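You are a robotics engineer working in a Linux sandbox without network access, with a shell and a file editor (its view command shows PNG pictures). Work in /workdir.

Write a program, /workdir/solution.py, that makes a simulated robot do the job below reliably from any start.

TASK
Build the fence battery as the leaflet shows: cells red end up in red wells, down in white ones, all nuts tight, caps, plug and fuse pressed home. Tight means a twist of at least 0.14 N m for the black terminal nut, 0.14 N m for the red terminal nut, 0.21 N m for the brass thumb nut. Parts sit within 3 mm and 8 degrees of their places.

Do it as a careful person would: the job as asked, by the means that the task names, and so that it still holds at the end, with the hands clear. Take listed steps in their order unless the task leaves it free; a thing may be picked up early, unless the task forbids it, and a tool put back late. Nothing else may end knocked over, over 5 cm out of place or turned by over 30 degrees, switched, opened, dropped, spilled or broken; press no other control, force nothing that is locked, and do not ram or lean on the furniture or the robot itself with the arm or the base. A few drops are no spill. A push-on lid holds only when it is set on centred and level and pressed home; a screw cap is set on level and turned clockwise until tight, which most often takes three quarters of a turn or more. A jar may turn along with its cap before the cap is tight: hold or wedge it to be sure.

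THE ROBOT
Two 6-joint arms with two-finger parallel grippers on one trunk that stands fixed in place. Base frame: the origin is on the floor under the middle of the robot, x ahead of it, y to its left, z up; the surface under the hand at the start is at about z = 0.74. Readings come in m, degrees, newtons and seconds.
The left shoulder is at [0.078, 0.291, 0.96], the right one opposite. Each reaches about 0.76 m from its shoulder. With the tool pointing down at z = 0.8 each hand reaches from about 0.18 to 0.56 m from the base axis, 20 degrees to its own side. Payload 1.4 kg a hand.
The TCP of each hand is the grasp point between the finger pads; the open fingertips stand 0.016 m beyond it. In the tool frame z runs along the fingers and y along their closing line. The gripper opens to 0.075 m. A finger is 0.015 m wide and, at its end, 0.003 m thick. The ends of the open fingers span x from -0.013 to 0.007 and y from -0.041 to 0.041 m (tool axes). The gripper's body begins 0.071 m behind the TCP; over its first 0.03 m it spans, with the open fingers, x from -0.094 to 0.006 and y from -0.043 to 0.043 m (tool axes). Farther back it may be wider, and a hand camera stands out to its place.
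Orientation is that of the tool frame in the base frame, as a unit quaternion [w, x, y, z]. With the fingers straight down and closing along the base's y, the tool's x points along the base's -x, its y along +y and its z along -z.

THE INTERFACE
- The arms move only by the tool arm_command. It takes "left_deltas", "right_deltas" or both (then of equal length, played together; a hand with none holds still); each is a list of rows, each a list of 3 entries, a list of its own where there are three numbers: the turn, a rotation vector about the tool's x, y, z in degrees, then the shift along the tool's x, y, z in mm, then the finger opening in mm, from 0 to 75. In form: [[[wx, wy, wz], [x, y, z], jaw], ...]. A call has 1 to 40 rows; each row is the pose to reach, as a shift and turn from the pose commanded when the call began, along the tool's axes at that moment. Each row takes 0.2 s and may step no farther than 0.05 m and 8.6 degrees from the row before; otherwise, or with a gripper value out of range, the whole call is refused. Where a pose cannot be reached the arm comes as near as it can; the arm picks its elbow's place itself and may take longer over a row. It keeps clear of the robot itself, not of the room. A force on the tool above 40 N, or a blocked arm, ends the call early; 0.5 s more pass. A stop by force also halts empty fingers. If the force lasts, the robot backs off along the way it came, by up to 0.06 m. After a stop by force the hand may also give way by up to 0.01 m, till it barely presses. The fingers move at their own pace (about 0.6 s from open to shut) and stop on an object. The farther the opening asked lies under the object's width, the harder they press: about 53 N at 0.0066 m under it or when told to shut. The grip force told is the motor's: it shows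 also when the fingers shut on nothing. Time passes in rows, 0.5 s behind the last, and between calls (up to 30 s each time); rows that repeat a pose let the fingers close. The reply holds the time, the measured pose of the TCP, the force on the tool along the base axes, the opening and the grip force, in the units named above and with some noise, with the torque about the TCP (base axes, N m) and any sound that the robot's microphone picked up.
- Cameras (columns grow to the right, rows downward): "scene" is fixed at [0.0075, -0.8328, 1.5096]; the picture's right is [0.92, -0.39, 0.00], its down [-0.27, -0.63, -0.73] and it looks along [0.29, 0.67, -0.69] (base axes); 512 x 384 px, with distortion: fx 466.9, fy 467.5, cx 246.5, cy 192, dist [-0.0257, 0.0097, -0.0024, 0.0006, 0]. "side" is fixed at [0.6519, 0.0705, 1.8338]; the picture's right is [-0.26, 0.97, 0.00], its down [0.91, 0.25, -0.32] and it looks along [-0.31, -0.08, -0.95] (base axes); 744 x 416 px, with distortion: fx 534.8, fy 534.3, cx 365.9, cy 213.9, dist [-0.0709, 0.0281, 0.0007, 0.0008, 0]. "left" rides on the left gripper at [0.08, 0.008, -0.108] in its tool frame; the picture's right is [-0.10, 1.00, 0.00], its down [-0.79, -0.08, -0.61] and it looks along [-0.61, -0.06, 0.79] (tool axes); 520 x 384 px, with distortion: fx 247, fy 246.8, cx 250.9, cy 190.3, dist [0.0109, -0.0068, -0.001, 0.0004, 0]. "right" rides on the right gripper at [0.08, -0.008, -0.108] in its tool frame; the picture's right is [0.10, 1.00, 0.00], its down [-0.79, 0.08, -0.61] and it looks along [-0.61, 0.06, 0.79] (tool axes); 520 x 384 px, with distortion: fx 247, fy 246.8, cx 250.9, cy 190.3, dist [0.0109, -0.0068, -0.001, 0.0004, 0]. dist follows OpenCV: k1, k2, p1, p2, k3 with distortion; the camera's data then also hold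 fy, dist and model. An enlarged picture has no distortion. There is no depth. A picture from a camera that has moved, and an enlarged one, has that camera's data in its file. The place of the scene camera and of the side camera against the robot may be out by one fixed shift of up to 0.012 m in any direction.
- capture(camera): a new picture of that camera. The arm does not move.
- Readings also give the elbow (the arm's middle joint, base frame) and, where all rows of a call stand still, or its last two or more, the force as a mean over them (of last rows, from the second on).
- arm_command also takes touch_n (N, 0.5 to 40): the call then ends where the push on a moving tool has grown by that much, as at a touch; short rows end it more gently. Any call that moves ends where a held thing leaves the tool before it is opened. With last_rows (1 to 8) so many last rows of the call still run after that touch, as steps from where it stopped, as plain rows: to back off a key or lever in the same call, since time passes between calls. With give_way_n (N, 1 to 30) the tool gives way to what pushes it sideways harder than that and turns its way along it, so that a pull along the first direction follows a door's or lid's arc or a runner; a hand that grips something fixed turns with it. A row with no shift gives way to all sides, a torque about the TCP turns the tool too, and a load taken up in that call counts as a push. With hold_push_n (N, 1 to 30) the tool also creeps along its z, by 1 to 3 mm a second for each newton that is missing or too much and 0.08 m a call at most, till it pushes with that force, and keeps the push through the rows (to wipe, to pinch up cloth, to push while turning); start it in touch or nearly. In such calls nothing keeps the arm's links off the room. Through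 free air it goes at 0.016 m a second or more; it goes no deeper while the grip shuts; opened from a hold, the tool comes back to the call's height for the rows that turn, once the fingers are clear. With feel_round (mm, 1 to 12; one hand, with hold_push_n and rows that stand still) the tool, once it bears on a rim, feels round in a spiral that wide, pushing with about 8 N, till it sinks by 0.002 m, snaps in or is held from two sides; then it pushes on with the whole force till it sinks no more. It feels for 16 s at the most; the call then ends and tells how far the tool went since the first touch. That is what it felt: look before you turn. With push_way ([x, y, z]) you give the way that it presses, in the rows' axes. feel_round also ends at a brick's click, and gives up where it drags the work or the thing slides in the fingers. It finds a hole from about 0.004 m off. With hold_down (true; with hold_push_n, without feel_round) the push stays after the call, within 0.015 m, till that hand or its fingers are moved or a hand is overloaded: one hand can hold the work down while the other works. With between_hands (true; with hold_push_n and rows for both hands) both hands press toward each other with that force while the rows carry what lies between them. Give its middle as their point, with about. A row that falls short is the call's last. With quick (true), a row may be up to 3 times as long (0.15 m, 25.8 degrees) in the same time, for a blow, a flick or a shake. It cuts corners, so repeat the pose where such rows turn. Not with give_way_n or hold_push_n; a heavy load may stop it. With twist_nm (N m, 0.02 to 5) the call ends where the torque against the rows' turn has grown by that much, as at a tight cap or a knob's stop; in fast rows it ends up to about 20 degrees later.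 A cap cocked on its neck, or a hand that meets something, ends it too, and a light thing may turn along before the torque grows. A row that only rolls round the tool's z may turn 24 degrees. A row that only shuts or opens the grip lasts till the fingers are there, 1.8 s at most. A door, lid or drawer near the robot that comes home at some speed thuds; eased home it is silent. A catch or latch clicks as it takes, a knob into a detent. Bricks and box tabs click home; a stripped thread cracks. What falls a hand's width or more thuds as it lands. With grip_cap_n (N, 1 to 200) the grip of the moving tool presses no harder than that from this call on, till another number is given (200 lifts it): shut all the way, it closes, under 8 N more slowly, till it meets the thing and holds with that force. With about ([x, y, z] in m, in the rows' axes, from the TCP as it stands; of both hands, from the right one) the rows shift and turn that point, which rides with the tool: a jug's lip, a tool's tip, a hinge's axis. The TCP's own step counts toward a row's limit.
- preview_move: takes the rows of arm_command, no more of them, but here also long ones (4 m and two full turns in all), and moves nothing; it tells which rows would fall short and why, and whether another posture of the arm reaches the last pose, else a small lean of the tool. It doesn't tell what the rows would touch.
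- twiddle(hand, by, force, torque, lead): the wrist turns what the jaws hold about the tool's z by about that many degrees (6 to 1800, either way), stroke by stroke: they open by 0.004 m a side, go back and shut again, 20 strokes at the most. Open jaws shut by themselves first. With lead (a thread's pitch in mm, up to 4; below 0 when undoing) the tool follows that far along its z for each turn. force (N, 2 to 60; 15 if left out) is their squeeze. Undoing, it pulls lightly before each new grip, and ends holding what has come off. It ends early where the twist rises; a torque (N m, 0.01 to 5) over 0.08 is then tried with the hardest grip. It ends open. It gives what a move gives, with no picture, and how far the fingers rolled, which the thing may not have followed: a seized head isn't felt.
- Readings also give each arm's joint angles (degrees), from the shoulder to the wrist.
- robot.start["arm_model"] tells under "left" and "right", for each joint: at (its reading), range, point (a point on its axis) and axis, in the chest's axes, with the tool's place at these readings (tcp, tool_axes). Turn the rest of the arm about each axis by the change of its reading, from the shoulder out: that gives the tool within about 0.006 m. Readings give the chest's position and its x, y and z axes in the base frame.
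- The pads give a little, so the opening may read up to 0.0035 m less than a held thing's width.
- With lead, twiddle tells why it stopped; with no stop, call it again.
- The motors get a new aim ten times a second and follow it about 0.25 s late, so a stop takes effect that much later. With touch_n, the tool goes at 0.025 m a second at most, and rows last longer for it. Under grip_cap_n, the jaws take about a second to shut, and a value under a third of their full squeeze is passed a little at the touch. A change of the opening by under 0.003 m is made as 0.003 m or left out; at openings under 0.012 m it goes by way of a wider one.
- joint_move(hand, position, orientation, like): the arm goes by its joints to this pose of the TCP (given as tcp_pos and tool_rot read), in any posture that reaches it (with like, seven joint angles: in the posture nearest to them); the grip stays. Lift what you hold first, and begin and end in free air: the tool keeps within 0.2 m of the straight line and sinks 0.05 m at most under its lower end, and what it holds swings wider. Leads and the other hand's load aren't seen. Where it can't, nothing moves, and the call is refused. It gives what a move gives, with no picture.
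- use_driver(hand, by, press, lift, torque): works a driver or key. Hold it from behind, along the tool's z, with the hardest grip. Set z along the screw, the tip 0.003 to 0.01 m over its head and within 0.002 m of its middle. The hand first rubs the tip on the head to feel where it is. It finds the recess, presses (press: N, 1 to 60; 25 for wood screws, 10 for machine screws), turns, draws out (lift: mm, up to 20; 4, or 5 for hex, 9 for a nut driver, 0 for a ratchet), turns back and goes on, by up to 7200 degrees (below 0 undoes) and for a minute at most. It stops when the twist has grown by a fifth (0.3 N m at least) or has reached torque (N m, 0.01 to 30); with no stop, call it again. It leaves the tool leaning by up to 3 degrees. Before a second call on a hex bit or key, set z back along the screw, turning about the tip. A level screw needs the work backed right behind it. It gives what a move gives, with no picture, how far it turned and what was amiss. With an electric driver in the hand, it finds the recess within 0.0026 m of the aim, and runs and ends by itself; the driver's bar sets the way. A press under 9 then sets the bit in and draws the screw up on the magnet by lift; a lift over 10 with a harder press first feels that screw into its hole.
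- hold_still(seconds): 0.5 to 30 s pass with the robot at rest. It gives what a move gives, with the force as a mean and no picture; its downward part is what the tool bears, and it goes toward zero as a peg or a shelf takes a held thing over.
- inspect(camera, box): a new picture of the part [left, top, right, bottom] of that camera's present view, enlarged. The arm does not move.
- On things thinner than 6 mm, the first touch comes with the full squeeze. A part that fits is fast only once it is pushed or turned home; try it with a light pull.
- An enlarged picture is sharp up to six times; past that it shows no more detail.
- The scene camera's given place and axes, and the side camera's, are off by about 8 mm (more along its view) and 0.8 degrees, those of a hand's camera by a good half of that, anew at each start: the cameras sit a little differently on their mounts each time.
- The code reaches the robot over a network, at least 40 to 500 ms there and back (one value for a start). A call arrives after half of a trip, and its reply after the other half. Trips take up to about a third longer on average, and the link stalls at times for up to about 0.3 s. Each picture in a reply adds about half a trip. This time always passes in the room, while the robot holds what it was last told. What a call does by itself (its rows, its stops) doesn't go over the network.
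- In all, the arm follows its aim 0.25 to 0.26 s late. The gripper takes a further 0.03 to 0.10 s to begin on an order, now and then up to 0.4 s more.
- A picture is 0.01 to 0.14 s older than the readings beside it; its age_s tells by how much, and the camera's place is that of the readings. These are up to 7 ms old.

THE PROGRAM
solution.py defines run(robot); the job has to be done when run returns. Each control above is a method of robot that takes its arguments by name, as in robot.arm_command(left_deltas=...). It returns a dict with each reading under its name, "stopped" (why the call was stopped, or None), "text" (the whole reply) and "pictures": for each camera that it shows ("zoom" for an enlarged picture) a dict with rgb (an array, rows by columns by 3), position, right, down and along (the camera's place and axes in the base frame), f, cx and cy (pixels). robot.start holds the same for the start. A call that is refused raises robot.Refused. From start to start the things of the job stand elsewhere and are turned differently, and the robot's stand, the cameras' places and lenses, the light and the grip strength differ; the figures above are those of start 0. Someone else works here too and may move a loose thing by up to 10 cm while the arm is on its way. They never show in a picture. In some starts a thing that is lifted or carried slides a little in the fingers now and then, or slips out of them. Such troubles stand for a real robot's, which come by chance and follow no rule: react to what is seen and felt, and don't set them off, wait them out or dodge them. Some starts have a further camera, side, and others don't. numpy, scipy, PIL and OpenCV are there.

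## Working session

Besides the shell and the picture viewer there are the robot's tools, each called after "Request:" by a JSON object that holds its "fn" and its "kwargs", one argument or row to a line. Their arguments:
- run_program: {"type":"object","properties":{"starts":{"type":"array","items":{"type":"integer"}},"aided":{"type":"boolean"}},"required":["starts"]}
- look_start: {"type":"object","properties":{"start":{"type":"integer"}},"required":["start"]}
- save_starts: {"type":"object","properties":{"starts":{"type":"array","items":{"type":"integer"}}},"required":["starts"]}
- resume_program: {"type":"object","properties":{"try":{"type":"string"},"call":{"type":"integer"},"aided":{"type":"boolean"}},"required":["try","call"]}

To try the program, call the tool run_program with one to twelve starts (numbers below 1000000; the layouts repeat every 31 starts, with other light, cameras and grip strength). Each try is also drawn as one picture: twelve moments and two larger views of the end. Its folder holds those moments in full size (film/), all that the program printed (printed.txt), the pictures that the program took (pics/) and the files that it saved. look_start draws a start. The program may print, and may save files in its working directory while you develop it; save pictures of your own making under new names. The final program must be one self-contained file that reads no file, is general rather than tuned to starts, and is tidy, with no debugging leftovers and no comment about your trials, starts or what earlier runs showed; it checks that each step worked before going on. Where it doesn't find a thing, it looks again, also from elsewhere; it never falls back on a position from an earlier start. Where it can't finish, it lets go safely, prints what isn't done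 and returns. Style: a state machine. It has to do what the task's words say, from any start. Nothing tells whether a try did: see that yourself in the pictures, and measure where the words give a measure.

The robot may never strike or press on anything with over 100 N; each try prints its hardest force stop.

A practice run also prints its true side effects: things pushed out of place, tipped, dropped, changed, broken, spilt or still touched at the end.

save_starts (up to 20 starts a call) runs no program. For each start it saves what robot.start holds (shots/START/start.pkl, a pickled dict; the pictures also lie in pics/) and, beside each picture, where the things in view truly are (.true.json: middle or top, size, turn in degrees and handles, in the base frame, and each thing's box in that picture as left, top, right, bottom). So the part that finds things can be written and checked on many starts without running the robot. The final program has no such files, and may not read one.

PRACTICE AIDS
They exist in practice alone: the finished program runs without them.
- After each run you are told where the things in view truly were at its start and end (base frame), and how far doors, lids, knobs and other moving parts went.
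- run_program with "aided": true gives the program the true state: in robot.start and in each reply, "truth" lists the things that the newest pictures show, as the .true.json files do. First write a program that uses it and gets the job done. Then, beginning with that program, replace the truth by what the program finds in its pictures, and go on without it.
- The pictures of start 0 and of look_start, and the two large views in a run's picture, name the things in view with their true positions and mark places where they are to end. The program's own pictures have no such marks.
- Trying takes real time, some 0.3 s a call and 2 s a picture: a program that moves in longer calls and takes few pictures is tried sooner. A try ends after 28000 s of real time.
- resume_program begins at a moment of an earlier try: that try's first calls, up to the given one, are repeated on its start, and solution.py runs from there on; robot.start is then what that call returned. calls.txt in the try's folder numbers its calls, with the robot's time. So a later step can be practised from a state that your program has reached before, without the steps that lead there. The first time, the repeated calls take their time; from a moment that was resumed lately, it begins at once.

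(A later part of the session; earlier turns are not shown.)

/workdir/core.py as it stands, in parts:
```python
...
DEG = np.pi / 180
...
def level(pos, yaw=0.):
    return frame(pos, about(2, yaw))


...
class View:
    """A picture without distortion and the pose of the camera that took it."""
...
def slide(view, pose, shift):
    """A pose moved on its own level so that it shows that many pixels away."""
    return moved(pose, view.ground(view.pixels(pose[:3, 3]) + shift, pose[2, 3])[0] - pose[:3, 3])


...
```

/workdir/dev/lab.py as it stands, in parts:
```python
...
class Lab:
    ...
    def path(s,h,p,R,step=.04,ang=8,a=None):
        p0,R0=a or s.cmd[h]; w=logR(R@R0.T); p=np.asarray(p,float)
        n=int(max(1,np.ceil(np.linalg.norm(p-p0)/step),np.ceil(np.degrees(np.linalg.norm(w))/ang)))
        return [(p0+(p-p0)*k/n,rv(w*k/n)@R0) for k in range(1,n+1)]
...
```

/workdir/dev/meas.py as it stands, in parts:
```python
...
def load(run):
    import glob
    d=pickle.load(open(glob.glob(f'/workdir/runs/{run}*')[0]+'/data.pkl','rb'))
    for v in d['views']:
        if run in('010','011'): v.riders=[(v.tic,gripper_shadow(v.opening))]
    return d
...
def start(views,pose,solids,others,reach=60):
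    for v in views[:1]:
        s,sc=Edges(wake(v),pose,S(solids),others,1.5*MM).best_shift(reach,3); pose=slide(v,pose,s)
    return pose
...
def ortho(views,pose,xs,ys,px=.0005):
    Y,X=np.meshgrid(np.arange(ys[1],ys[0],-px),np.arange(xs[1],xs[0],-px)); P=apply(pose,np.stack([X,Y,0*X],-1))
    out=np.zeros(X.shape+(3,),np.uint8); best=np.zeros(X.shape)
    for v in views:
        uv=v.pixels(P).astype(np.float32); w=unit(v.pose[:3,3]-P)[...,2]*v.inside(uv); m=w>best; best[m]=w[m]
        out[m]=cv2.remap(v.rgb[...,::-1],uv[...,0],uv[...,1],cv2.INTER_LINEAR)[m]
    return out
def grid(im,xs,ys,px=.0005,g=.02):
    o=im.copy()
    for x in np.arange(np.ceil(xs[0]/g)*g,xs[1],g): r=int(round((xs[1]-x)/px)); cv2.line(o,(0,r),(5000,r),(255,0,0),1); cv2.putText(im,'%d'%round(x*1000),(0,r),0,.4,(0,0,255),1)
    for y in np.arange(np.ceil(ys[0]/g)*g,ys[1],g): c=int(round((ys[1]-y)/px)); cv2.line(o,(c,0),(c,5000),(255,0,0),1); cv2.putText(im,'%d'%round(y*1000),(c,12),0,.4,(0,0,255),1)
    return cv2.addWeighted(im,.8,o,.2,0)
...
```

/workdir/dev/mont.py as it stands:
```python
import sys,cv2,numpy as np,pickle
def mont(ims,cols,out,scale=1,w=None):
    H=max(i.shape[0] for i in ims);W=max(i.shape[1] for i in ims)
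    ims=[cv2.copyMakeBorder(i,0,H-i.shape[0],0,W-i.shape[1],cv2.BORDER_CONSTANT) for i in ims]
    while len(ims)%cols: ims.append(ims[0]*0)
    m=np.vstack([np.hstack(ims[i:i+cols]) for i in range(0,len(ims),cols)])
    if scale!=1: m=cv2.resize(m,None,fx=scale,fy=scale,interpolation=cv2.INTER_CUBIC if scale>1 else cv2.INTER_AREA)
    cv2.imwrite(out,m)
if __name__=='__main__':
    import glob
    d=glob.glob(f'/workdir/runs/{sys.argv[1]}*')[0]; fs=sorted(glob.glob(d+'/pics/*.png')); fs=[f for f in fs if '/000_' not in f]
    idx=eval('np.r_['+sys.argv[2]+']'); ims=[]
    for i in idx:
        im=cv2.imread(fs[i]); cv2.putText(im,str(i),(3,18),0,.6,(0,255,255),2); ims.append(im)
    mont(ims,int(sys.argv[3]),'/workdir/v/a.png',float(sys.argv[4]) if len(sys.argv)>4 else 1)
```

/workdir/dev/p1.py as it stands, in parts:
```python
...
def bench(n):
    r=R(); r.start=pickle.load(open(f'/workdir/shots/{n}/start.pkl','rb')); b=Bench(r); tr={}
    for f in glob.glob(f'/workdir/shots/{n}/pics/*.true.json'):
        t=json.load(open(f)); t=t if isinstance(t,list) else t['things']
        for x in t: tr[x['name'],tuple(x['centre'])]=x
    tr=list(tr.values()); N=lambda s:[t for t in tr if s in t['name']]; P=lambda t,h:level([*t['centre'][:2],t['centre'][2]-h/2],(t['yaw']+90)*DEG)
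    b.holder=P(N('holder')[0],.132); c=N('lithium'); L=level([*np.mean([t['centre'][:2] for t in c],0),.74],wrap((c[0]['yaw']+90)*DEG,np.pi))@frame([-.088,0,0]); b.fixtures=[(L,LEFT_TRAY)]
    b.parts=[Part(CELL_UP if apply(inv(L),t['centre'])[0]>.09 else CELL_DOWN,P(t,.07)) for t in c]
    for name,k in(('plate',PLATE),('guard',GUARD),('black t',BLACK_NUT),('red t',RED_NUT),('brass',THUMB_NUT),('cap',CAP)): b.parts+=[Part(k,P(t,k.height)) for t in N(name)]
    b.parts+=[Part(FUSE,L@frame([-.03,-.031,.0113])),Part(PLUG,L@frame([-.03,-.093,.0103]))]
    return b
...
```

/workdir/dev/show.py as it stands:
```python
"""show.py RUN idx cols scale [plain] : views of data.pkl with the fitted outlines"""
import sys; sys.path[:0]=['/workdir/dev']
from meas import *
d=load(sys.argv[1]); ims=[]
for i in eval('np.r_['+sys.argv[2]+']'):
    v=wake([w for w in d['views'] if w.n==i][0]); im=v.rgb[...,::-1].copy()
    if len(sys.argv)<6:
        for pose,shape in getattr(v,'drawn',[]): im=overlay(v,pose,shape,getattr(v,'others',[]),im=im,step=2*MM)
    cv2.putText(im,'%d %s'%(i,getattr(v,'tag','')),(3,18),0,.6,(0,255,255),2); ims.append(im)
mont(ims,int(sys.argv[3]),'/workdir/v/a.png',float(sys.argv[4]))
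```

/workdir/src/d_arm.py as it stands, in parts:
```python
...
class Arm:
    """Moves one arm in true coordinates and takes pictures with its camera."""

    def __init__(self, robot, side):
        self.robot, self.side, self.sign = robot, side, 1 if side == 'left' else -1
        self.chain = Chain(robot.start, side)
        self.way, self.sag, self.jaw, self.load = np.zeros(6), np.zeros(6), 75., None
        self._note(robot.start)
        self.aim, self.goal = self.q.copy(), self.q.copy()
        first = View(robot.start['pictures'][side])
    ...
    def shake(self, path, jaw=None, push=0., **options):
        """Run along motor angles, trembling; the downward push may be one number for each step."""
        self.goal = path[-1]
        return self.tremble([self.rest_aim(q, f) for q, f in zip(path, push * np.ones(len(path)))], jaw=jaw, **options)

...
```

Request:
{"fn": "run_program", "kwargs": {
  "starts": [0,3],
  "aided": true
}}

```text
start 0: the program ran to its end; ended at 526 s after 230 calls; force stops 0; side effects: none; picture: runs/017_start0/film.png
truly, at the start (base frame, m): cell holder middle [0.402, -0.072, 0.806], turned -92.0 degrees; lithium cell middle [0.493, 0.124, 0.784], turned -90.0 degrees; lithium cell middle [0.428, 0.124, 0.784], turned 90.0 degrees; lithium cell middle [0.493, 0.186, 0.784], turned -90.0 degrees; lithium cell middle [0.428, 0.186, 0.784], turned 90.0 degrees; lithium cell middle [0.493, 0.248, 0.784], turned -90.0 degrees; lithium cell middle [0.428, 0.248, 0.784], turned 90.0 degrees; lithium cell middle [0.493, 0.31, 0.784], turned -90.0 degrees; lithium cell middle [0.428, 0.31, 0.784], turned 90.0 degrees; copper link plate middle [0.396, -0.312, 0.757], turned -87.0 degrees; copper link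 plate middle [0.37, -0.523, 0.755], turned -162.0 degrees; clear terminal guard middle [0.493, -0.368, 0.769], turned -87.0 degrees; black terminal nut middle [0.276, 0.323, 0.759], turned -156.0 degrees; red terminal nut middle [0.343, 0.248, 0.759], turned -90.0 degrees; brass thumb nut middle [0.306, -0.261, 0.756], turned 15.0 degrees; white stud cap middle [0.32, -0.404, 0.758], turned -87.0 degrees
truly, at the end (base frame, m): cell holder middle [0.402, -0.072, 0.806], turned -92.0 degrees; lithium cell middle [0.455, 0.003, 0.791], turned -43.0 degrees; lithium cell middle [0.405, -0.043, 0.791], turned 19.0 degrees; lithium cell middle [0.493, 0.186, 0.784], turned -90.0 degrees; lithium cell middle [0.428, 0.186, 0.784], turned 90.0 degrees; lithium cell middle [0.493, 0.248, 0.784], turned -90.0 degrees; lithium cell middle [0.428, 0.248, 0.784], turned 90.0 degrees; lithium cell middle [0.493, 0.31, 0.784], turned -90.0 degrees; lithium cell middle [0.428, 0.31, 0.784], turned 90.0 degrees; copper link plate middle [0.396, -0.312, 0.757], turned -87.0 degrees; copper link plate middle [0.37, -0.523, 0.755], turned -162.0 degrees; clear terminal guard middle [0.493, -0.368, 0.769], turned -87.0 degrees; black terminal nut middle [0.276, 0.323, 0.759], turned -156.0 degrees; red terminal nut middle [0.343, 0.248, 0.759], turned -90.0 degrees; brass thumb nut middle [0.306, -0.261, 0.756], turned 15.0 degrees; white stud cap middle [0.32, -0.404, 0.758], turned -87.0 degrees

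start 3: the program ran to its end; ended at 678 s after 271 calls; force stops 0; side effects: none; picture: runs/017_start3/film.png
truly, at the start (base frame, m): cell holder middle [0.499, -0.034, 0.806], turned -91.0 degrees; lithium cell middle [0.646, 0.172, 0.784], turned -91.0 degrees; lithium cell middle [0.581, 0.173, 0.784], turned 89.0 degrees; lithium cell middle [0.647, 0.234, 0.784], turned -91.0 degrees; lithium cell middle [0.582, 0.235, 0.784], turned 89.0 degrees; lithium cell middle [0.649, 0.295, 0.784], turned -91.0 degrees; lithium cell middle [0.584, 0.297, 0.784], turned 89.0 degrees; lithium cell middle [0.65, 0.357, 0.784], turned -91.0 degrees; lithium cell middle [0.585, 0.359, 0.784], turned 89.0 degrees; copper link plate middle [0.543, -0.27, 0.757], turned -90.0 degrees; copper link plate middle [0.543, -0.39, 0.757], turned -90.0 degrees; clear terminal guard middle [0.638, -0.33, 0.769], turned -90.0 degrees; black terminal nut middle [0.469, 0.37, 0.759], turned -123.0 degrees; red terminal nut middle [0.499, 0.299, 0.759], turned -91.0 degrees; brass thumb nut middle [0.463, -0.234, 0.756], turned -90.0 degrees; white stud cap middle [0.464, -0.393, 0.758], turned 75.0 degrees
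truly, at the end (base frame, m): cell holder middle [0.499, -0.034, 0.806], turned -91.0 degrees; lithium cell middle [0.531, 0.147, 0.765], turned -168.0 degrees; lithium cell middle [0.501, -0.006, 0.791], turned 128.0 degrees; lithium cell middle [0.647, 0.234, 0.784], turned -91.0 degrees; lithium cell middle [0.582, 0.235, 0.784], turned 89.0 degrees; lithium cell middle [0.649, 0.295, 0.784], turned -91.0 degrees; lithium cell middle [0.584, 0.297, 0.784], turned 89.0 degrees; lithium cell middle [0.65, 0.357, 0.784], turned -91.0 degrees; lithium cell middle [0.585, 0.359, 0.784], turned 89.0 degrees; copper link plate middle [0.543, -0.27, 0.757], turned -90.0 degrees; copper link plate middle [0.543, -0.39, 0.757], turned -90.0 degrees; clear terminal guard middle [0.638, -0.33, 0.769], turned -90.0 degrees; black terminal nut middle [0.469, 0.37, 0.759], turned -123.0 degrees; red terminal nut middle [0.499, 0.299, 0.759], turned -91.0 degrees; brass thumb nut middle [0.463, -0.234, 0.756], turned -90.0 degrees; white stud cap middle [0.464, -0.393, 0.758], turned 75.0 degrees
```

```bash
cd /workdir; for s in 0 3; do grep -v learn runs/017_start$s/log.txt | cut -c1-190; echo ====; done
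```

```text
CHECKPOINT 59 ready t 86.5
plan cell, red end up left cost 0.5 tilt 10 open 52 rel 46 head -17.759787393614033 30.24021260632037
  at hover [ 0.69  1.76  1.96  0.33 -0.31  0.27]
  refit 25 0.65 0.52 [-0.61  0.5   0.4   0.22  0.17  0.  ]
  settle 2.70981959105867
  down [ 0.21 -0.6   3.89 -0.22 -0.45 -0.02] F [0.  0.5 0.8]
  refit 26 0.72 0.54 [ 0.76  0.9   0.19 -0.23 -0.41  0.  ]
  resettle 0.867067479904111
  closed 30.9 53.4 [ 0.1   0.21  0.09  0.09 -0.04  0.01]
  down [-0.79 -0.3  -4.49  0.17  0.34 -0.06] F [-1.3  0.6 -1.8]
  inhand 27 0.51 n226 tool axes [ 0.05  0.09 -0.89 -0.28 -0.77  0.05] y 0.09 lean 0.4
CHECKPOINT 69 picked t 108.8
  hover [ 0.74 -0.4  43.79 -0.3  -0.16]
  settle 0.5015218205681635
  holder 28 0.71 n584 [ 1.27  1.26  1.03 -0.03 -0.04  0.1 ]
  inhand 29 0.51 n167 tool axes [ 0.51  0.14 -0.83 -0.16 -0.    0.03] y 0.22 lean 0.2
  try [0. 0.] hover [-0.95 -0.54 23.32] trim 2 0.4 land [ 0.77 -0.38 19.15] shake [-0.66  1.8   6.58  0.47  0.48] F [-0.3  0.7 -1.2]
  drive [-0.82  2.16  0.22  0.48  0.31] F [ 1.5 -0.7  1.6]
  inhand 30 0.48 n133 tool axes [ 0.04 -0.41 -0.44  0.34 -0.27 -0.06] y -0.19 lean 0.2
  try [2. 0.] hover [ 1.83  0.21 24.5 ] trim 2 0.5 land [ 2.56 -0.73 20.87] shake [ 2.55 -0.7  20.49 -0.3  -0.33] F [0.3 0.  2.1]
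  try [0. 2.] hover [-0.61  2.01 23.41] trim 1 0.5 land [-0.87  1.66 15.96] shake [-0.99  1.8   5.52  0.1   0.46] F [ 2.9 -2.2 -1.3]
  try [-2.  0.] hover [-0.95 -0.29 25.57] trim 4 0.5 land [-3.15  0.43 19.2 ] shake [-1.91  0.45 13.03  0.2   0.12] F [-1.6  1.5 -1.1]
  try [ 0. -2.] hover [ 0.96 -1.75 26.52] trim 3 0.4 land [ 1.19 -2.83 20.65] shake [ 1.32 -2.21 20.18 -0.38 -0.49] F [-1.  -0.9  1.5]
  try [3. 0.] hover [ 1.77  0.05 23.11] trim 1 0.7 land [ 4.44 -1.27 20.51] shake [ 4.6  -1.23 20.33 -0.32 -0.42] F [ 5.1 -3.6  5.5]
  try [0. 3.] hover [ 0.97  1.7  25.98] trim 1 0.7 land [-1.19  1.77 18.63] shake [-1.78  2.73  3.68  0.08  0.64] F [-1.9  0.4 -3.1]
  try [-3.  0.] hover [-3.85  1.02 21.91] trim 4 0.9 land [-2.32 -0.19 18.07] shake [-2.23  0.82  6.92  0.28  0.08] F [-1.6  0.7 -2. ]
  try [ 0. -3.] hover [ 1.18 -1.51 26.66] trim 1 0.7 land [ 1.61 -4.1  20.82] shake [ 2.1  -2.87 19.96 -0.37 -0.57] F [-3.1  3.1  0.7]
  try [0. 0.] hover [-1.22  0.26 22.86] trim 2 0.6 land [-0.21 -0.11 18.92] shake [-1.43  1.63  4.02  0.57  0.5 ] F [-1.2  1.  -2.4]
  drive [-1.51  1.87  0.34  0.38  0.19] F [-5.7  3.6 -1.2]
  inhand 31 0.45 n136 tool axes [-0.02 -0.42 -0.17  0.4  -0.08 -0.06] y -0.61 lean 0.1
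  try [0 0] hover [ 1.56 -1.19 27.21] trim 3 0.5 land [ 1.18 -1.14 21.54] shake [-2.07  0.83  7.9   0.4   0.45] F [-3.4  3.1 -2.7]
  drive [-2.13  0.81  0.29  0.34  0.35] F [-4.3  3.3 -0.9]
  down [-1.22 -0.07 -2.35  0.23  0.22 -0.06] F [ 1.5 -0.3  0.3]
CHECKPOINT 148 placed t 313.9
plan cell, red end down left cost 0.5 tilt 10 open 52 rel 46 head -27.759787393611987 -99.75978739359056
  at hover [ 1.83 -2.18  3.28 -0.22 -0.47  0.2 ]
  refit 32 0.67 0.62 [ 0.3   1.28 -0.66 -0.15  0.06 -0.  ]
  settle 0.6780408587012148
  down [-0.17 -0.21  2.   -0.08 -0.05  0.  ] F [-1.  -0.4 -0.2]
  refit 33 0.71 0.61 [ 0.03  0.29  0.77 -0.28 -0.01 -0.  ]
  closed 30.8 53.0 [ 0.   -0.12  0.09  0.11 -0.06 -0.16]
  down [-0.09 -0.06 -3.11  0.11  0.25 -0.11] F [ 3.1 -2.  -2.1]
  inhand 34 0.58 n217 tool axes [ 0.94  0.03  0.32 -0.34  1.6   0.06] y 0.03 lean 2.0
CHECKPOINT 157 picked t 333.0
  hover [-1.49  1.58 33.5   0.42  0.58]
  settle 1.46112525320523
  holder 35 0.71 n978 [-0.2   0.3   1.34 -0.1   0.12  0.03]
  inhand 36 0.46 n192 tool axes [-0.06  0.3   0.12 -0.12 -0.53  0.03] y 0.33 lean 0.5
  try [0. 0.] hover [ 0.58 -0.09 24.98] trim 2 0.7 land [ 0.29 -1.18 21.96] shake [-0.92  0.27 10.61  0.13  0.3 ] F [ 1.9 -2.3 -0.9]
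  drive [-1.08  0.32 -1.88  0.07  0.24] F [-1.1  0.3  0.5]
  inhand 37 0.36 n116 tool axes [-0.35  0.29 -0.11 -0.46 -0.34  0.09] y 0.62 lean 0.5
  try [2. 0.] hover [ 2.41 -1.25 26.25] trim 1 0.8 land [ 1.45 -0.46 17.35] shake [-0.58  0.17 11.    0.25  0.6 ] F [-1.9  1.4 -2.4]
  try [0. 2.] hover [ 0.21  1.93 25.79] trim 1 0.6 land [ 0.94  0.42 21.56] shake [-0.37  0.66  9.74 -0.21  0.13] F [-0.6  0.4 -1.9]
  try [-2.  0.] hover [-1.53  0.35 24.72] trim 2 0.8 land [-2.73  0.29 17.17] shake [-1.2  -0.39  9.93 -0.03 -0.09] F [ 2.2 -1.4 -1.6]
  try [ 0. -2.] hover [-1.14 -0.9  23.7 ] trim 3 0.5 land [-0.68 -2.42 17.95] shake [-0.89 -0.3   7.74  0.22  0.33] F [ 0.3  0.9 -1.6]
  try [3. 0.] hover [ 2.79 -0.27 25.02] trim 1 0.2 land [ 2.6   0.08 17.21] shake [0.03 0.77 5.21 0.34 0.7 ] F [ 0.3 -1.  -1.8]
  try [0. 3.] hover [ 0.18  3.16 22.19] trim 1 0.3 land [-0.72  3.15 18.12] shake [-0.68  3.2  17.98 -0.12 -0.08] F [-0.4 -0.4  1. ]
  try [-3.  0.] hover [-3.04  1.46 23.71] trim 1 0.7 land [-2.3  -0.47 21.79] shake [-1.46 -0.82 12.04  0.06 -0.11] F [ 0.9 -1.2 -1. ]
  try [ 0. -3.] hover [ 1.19 -3.41 28.34] trim 1 0.5 land [ 0.7  -4.66 21.56] shake [-0.79 -0.65  7.76  0.68  0.5 ] F [ 1.5 -1.4 -1.1]
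  try [0. 0.] hover [-2.17  0.41 24.4 ] trim 1 0.1 land [ 1.4  -2.4  18.51] shake [-0.14  0.39 10.88  0.24  0.32] F [ 0.1 -0.4 -1.3]
  drive [-0.71  0.05 -2.06 -0.05  0.12] F [-1.5  2.  -0.4]
  inhand 38 0.39 n119 tool axes [-0.17 -0.11 -0.2   0.16 -0.3  -0.02] y 0.51 lean 0.5
  try [0 0] hover [-0.17 -0.49 23.84] trim 3 0.7 land [ 0.91 -0.87 20.06] shake [-0.34  0.05 11.89  0.09  0.34] F [ 0.1 -0.1 -0.5]
  drive [-0.4   0.24 -1.3  -0.    0.01] F [ 0.   0.6 -1.1]
  down [ 0.37  0.41 -1.45  0.1   0.03 -0.09] F [ 1.9 -0.7  0.2]
CHECKPOINT 230 placed t 526.3
====
CHECKPOINT 59 ready t 95.0
plan cell, red end up left cost 1.6 tilt 45 open 52 rel 46 head -21.689014953331935 -91.68901495331107
  at hover [-1.81  0.78 -0.56  0.06  0.54  0.4 ]
  refit 25 0.84 0.67 [-0.75 -1.18 -0.07  0.36 -0.29 -0.  ]
  settle 2.5548387195470843
  down [ 1.93 -0.07  4.44 -0.08 -0.68  0.  ] F [-1.3  0.5 -0.1]
  refit 26 0.61 0.57 [-8.06  4.6   1.23 -0.08 -0.62  0.  ]
  resettle 1.3892034727644667
  closed 31.2 58.7 [ 0.36  0.3   0.17  0.05 -0.12  0.08]
  down [-0.37  0.45 -2.25  0.08  0.05  0.07] F [ 0.  -1.  -3.1]
  inhand 27 0.50 n200 tool axes [-0.48  1.01 -0.58 -0.8  -1.24  0.79] y 1.01 lean 1.7
CHECKPOINT 70 picked t 121.7
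  hover [ 1.41  3.39 33.33  0.51  0.24]
  settle 1.4390546972936606
  holder 28 0.56 n935 [-0.14 -1.19  1.01  0.06 -0.25 -0.11]
  inhand 29 0.51 n237 tool axes [-0.02 -0.18 -0.2   0.17 -0.39 -0.15] y 0.83 lean 0.1
  try [0. 0.] hover [-2.03  0.74 22.16] trim 2 0.5 land [ 0.52 -0.01 21.51] shake [ 0.13  0.24 19.73 -0.19  0.16] F [-3.2  1.2  1. ]
  inhand 30 0.55 n236 tool axes [ 0.04  0.04 -0.1   0.03 -0.1  -0.03] y 0.87 lean 0.2
  try [2. 0.] hover [ 4.29 -1.08 30.01] trim 2 0.7 land [ 3.45 -0.7  24.55] shake [ 1.54 -0.18 19.64 -0.51  0.37] F [0.5 0.5 1.3]
  try [0. 2.] hover [-1.15  1.44 24.77] trim 2 0.4 land [ 0.41  1.6  21.72] shake [-0.06  1.47 19.75 -0.65 -0.11] F [ 2.4 -0.6  3. ]
  try [-2.  0.] hover [-3.46  0.47 21.61] trim 4 1.9 land [-2.41  0.6  20.65] shake [-0.53 -0.94 20.13  0.03  0.22] F [ 4.9 -0.6  3.2]
  try [ 0. -2.] hover [ 0.58 -1.9  24.46] trim 1 0.8 land [ 1.42 -2.38 23.4 ] shake [-1.14 -1.94 19.5  -0.34  0.29] F [-5.8  1.5 -0.2]
  try [3. 0.] hover [ 4.93 -1.17 27.76] trim 4 0.2 land [ 5.27 -1.64 25.27] shake [ 1.29 -0.29 19.92 -0.41  0.21] F [ 0.3 -0.1  3.1]
  try [0. 3.] hover [ 0.35  1.76 28.  ] trim 2 0.2 land [ 1.3   2.6  20.63] shake [-1.64  3.94 19.47 -0.22  0.29] F [-6.2  2.  -0.5]
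  try [-3.  0.] hover [-1.43  1.65 24.47] trim 3 0.5 land [-2.29 -0.95 20.19] shake [-2.57 -0.55 20.03 -0.32 -0.13] F [ 2.6 -0.6  1.1]
  try [ 0. -3.] hover [-0.58 -2.76 21.44] trim 3 0.9 land [ 1.84 -3.93 22.86] shake [-1.11 -3.02 19.98 -0.04  0.32] F [-1.9  0.9  0.6]
  try [0. 0.] hover [ 1.32 -1.06 25.92] trim 3 0.5 land [ 1.55 -0.92 22.83] shake [-4.97  2.16 20.1   0.24  0.86] F [-1.5  1.  -0.2]
  inhand 31 0.45 n221 tool axes [-0.13  1.51  0.51 -0.2   0.64  0.18] y 2.39 lean 1.1
  try [0 0] hover [ 0.57 -0.85 27.69] trim 1 0.7 land [-1.    0.62 20.48] shake [-1.37  1.2  19.22 -0.63 -0.05] F [-1.9  0.1  0.7]
  try [0 0] hover [ 1.27  1.03 29.07] trim 2 0.5 land [ 0.47  0.4  20.01] shake [ 0.01 -1.24 19.11 -0.7  -0.1 ] F [-2.   0.   1.6]
  try [0 0] hover [-1.68  0.42 22.27] trim 3 0.4 land [ 0.93 -0.4  19.87] shake [ 0.23 -1.86 19.2  -0.41 -0.15] F [4.5 0.  5.2]
  try [0 0] hover [-1.21 -0.72 22.3 ] trim 4 1.3 land [ 1.71  0.24 19.72] shake [-0.48 -0.24 18.71 -0.46 -0.05] F [-0.9  0.2  2.2]
  drive [-0.62 -1.64 17.26 -1.48  0.17] F [-1.6  0.9  7. ]
  down [-4.89  1.48 -9.71  0.74  1.34  0.29] F [ 2.6 -1.  -0.3]
CHECKPOINT 173 placed t 409.6
plan cell, red end down left cost 1.0 tilt 35 open 52 rel 46 head -11.689014953333754 28.310985046602553
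  at hover [-3.91 -1.88 -2.05  0.33  0.59 -0.12]
  refit 32 0.82 0.75 [ 0.15  2.12 -0.38  0.2  -0.27 -0.  ]
  settle 5.013065747610752
  down [ 0.8  -0.42  6.79 -0.13 -0.66 -0.11] F [-0.9 -0.3  0.6]
  refit 33 0.80 0.75 [-0.66  0.88 -0.37  0.4   0.3  -0.  ]
  resettle 3.6438881920631774
  closed 30.7 58.9 [-0.02 -0.32  0.09  0.01 -0.02 -0.03]
  down [ 1.44 -0.2  -2.67  0.05  0.07  0.24] F [-0.5  0.3 -0.9]
  inhand 34 0.71 n224 tool axes [-0.81  0.21  0.31 -0.24  0.38  0.18] y 0.21 lean 1.2
CHECKPOINT 184 picked t 436.1
  hover [ 1.08  2.08 32.81  0.21  0.53]
  settle 1.324593287272793
  holder 35 0.68 n1021 [-0.34  0.17  1.07  0.19 -0.08  0.05]
  inhand 36 0.71 n203 tool axes [ 0.04  0.18 -0.31 -0.16 -0.22  0.12] y 0.40 lean 0.4
  try [0. 0.] hover [ 0.1   1.45 22.99] trim 4 2.1 land [-1.38  0.24 19.55] shake [-0.35  1.36  9.05 -0.1   0.15] F [ 0.6  0.9 -1.2]
  drive [-0.49  1.25 -1.63  0.02  0.33] F [ 1.2 -0.5  0.1]
  inhand 37 0.68 n123 tool axes [-0.1   0.24 -0.11 -0.11 -0.27  0.08] y 0.63 lean 0.5
  try [2. 0.] hover [ 3.78 -1.52 26.82] trim 0 0.5 land [ 0.21  0.54 18.16] shake [-0.19  1.25  9.09  0.35  0.68] F [-3.2  3.3 -2.2]
  try [0. 2.] hover [ 0.52  1.74 25.78] trim 4 2.4 land [ 1.64 -0.04 20.66] shake [-0.63  0.89  4.82 -0.11  0.2 ] F [ 1.4 -0.8 -1.9]
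  try [-2.  0.] hover [-2.36 -0.08 23.91] trim 2 0.9 land [-1.2  -0.84 23.35] shake [-0.81  0.65 10.75 -0.1  -0.17] F [ 1.8 -2.4 -1.9]
  try [ 0. -2.] hover [-1.7   1.06 22.8 ] trim 4 1.9 land [ 1.07 -4.43 20.87] shake [ 0.04 -4.19 18.09 -0.54 -0.18] F [-2.5  2.7 -0.7]
  try [3. 0.] hover [ 1.27 -1.92 26.53] trim 4 0.9 land [ 1.46  2.15 16.42] shake [0.32 1.81 8.9  0.47 0.69] F [-3.2  3.8 -2. ]
  try [0. 3.] hover [ 1.68  1.58 24.61] trim 0 0.1 land [ 1.5   2.08 21.5 ] shake [ 0.12  2.15  7.84 -0.16  0.27] F [ 1.8 -1.7 -0.8]
  try [-3.  0.] hover [-2.87  1.58 22.58] trim 2 0.4 land [-2.66 -1.38 21.79] shake [-5.19  1.1  18.36  0.08  0.37] F [ 3.1 -3.2  2.4]
  try [ 0. -3.] hover [ 0.21 -2.77 26.8 ] trim 4 0.2 land [ 1.12 -5.3  22.99] shake [-0.91 -4.34 17.91  0.06 -0.04] F [-1.5  1.7  0.1]
  try [0. 0.] hover [-1.43 -0.32 22.69] trim 3 0.7 land [-0.29 -0.68 20.41] shake [-0.1  -0.64 18.03 -0.04 -0.15] F [-3.2  1.8  0.1]
  inhand 38 0.66 n182 tool axes [ 0.07 -0.55  0.14  0.33  0.27 -0.24] y 0.08 lean 0.4
  try [0 0] hover [-0.78  1.47 24.31] trim 3 0.8 land [-0.48 -0.95 18.59] shake [0.55 1.06 8.24 0.22 0.06] F [-0.5  2.8 -3.5]
  drive [-0.68  0.18 -1.23 -0.03 -0.04] F [-4.   3.4 -1.5]
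  down [ 1.84 -0.22 -1.87  0.02  0.    0.01] F [ 0.  -0.5 -0.5]
CHECKPOINT 271 placed t 677.5
====
```

```bash
cd /workdir && python3 dev/show.py 017_start3 25,26,27,29,30,36 3 .9
```

```text
(no output)
```

View /workdir/v/a.png

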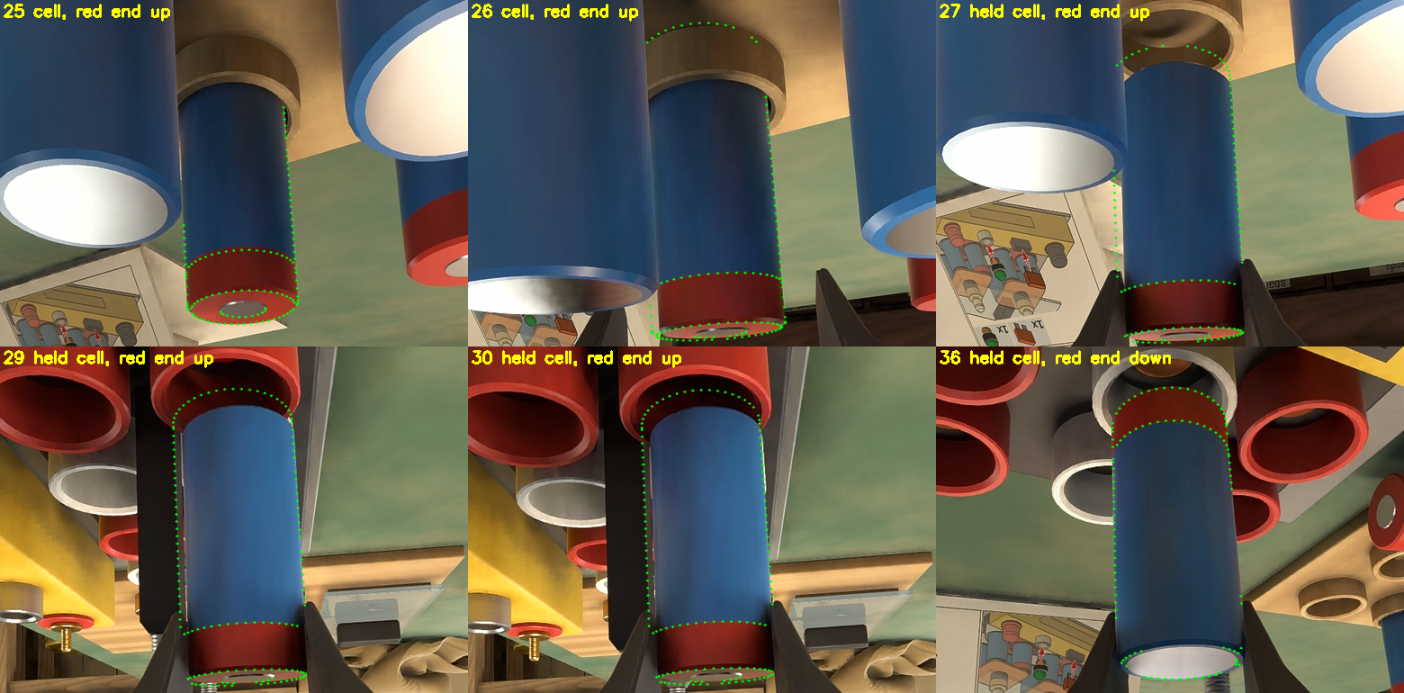

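```bash
cd /workdir
python3 - <<'E'
import sys; sys.path[:0]=['/workdir/dev']
from meas import *
d=load('013_start21'); print(d.keys(), type(d['survey']))
S=d['survey']; S=sum(S.values(),[]) if isinstance(S,dict) else S
print([type(s) for s in S][:2],len(S))
V=[d['views'][i] if isinstance(i,int) else i for i in S]
mont([v.rgb[...,::-1].copy() for v in V],6,'v/a.png',.5)
E
```

```text
Traceback (most recent call last):
  File "<stdin>", line 3, in <module>
KeyError: 'survey'
```

```bash
cd /workdir && python3 - <<'E'
import sys; sys.path[:0]=['/workdir/dev']
from meas import *
d=load('013_start21'); print(d.keys(),len(d['views']))
V=d['views'][-24:]
mont([v.rgb[...,::-1].copy() for v in V],6,'v/a.png',.55)
E
```

```text
dict_keys(['views', 'holder', 'calls', 'cal', 'truth']) 49
```

View /workdir/v/a.png

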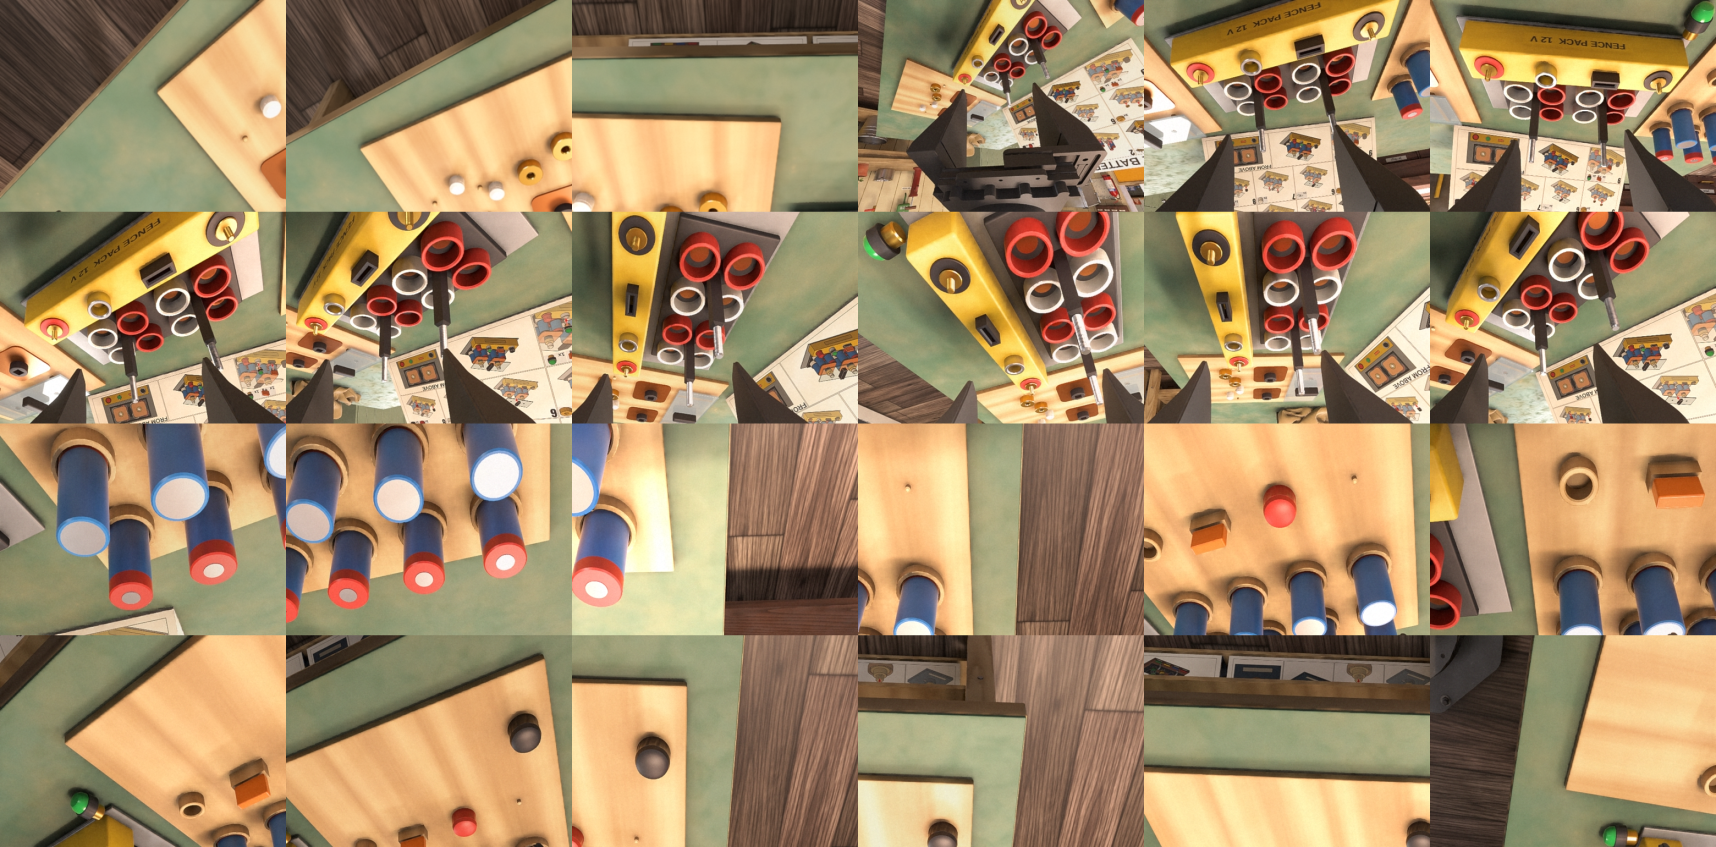

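```bash
cd /workdir && python3 - <<'E'
import sys; sys.path[:0]=['/workdir/dev']
from meas import *
import json
ims=[]
for n in(0,5,8,10,12,13,21,22):
    s=pickle.load(open(f'shots/{n}/start.pkl','rb')); import glob
    T=[t for f in glob.glob(f'shots/{n}/pics/*.true.json') for t in (lambda j:j if isinstance(j,list) else j.get('things',j))(json.load(open(f)))]
    h=[t for t in T if t['name']=='cell holder'][0]; H=level([*h['centre'][:2],.74],(h['yaw']+90)*DEG)
    k='side' if 'side' in s['pictures'] else 'scene'
    xs,ys=(-.25,.45),(-.7,.55); im=grid(ortho([View(s['pictures'][k])],H,xs,ys,.002),xs,ys,.002,.1); cv2.putText(im,f'{n} {k}',(40,40),0,.8,(0,255,255),2); ims.append(im)
mont(ims,3,'v/a.png',.95)
E
```

```text
(no output)
```

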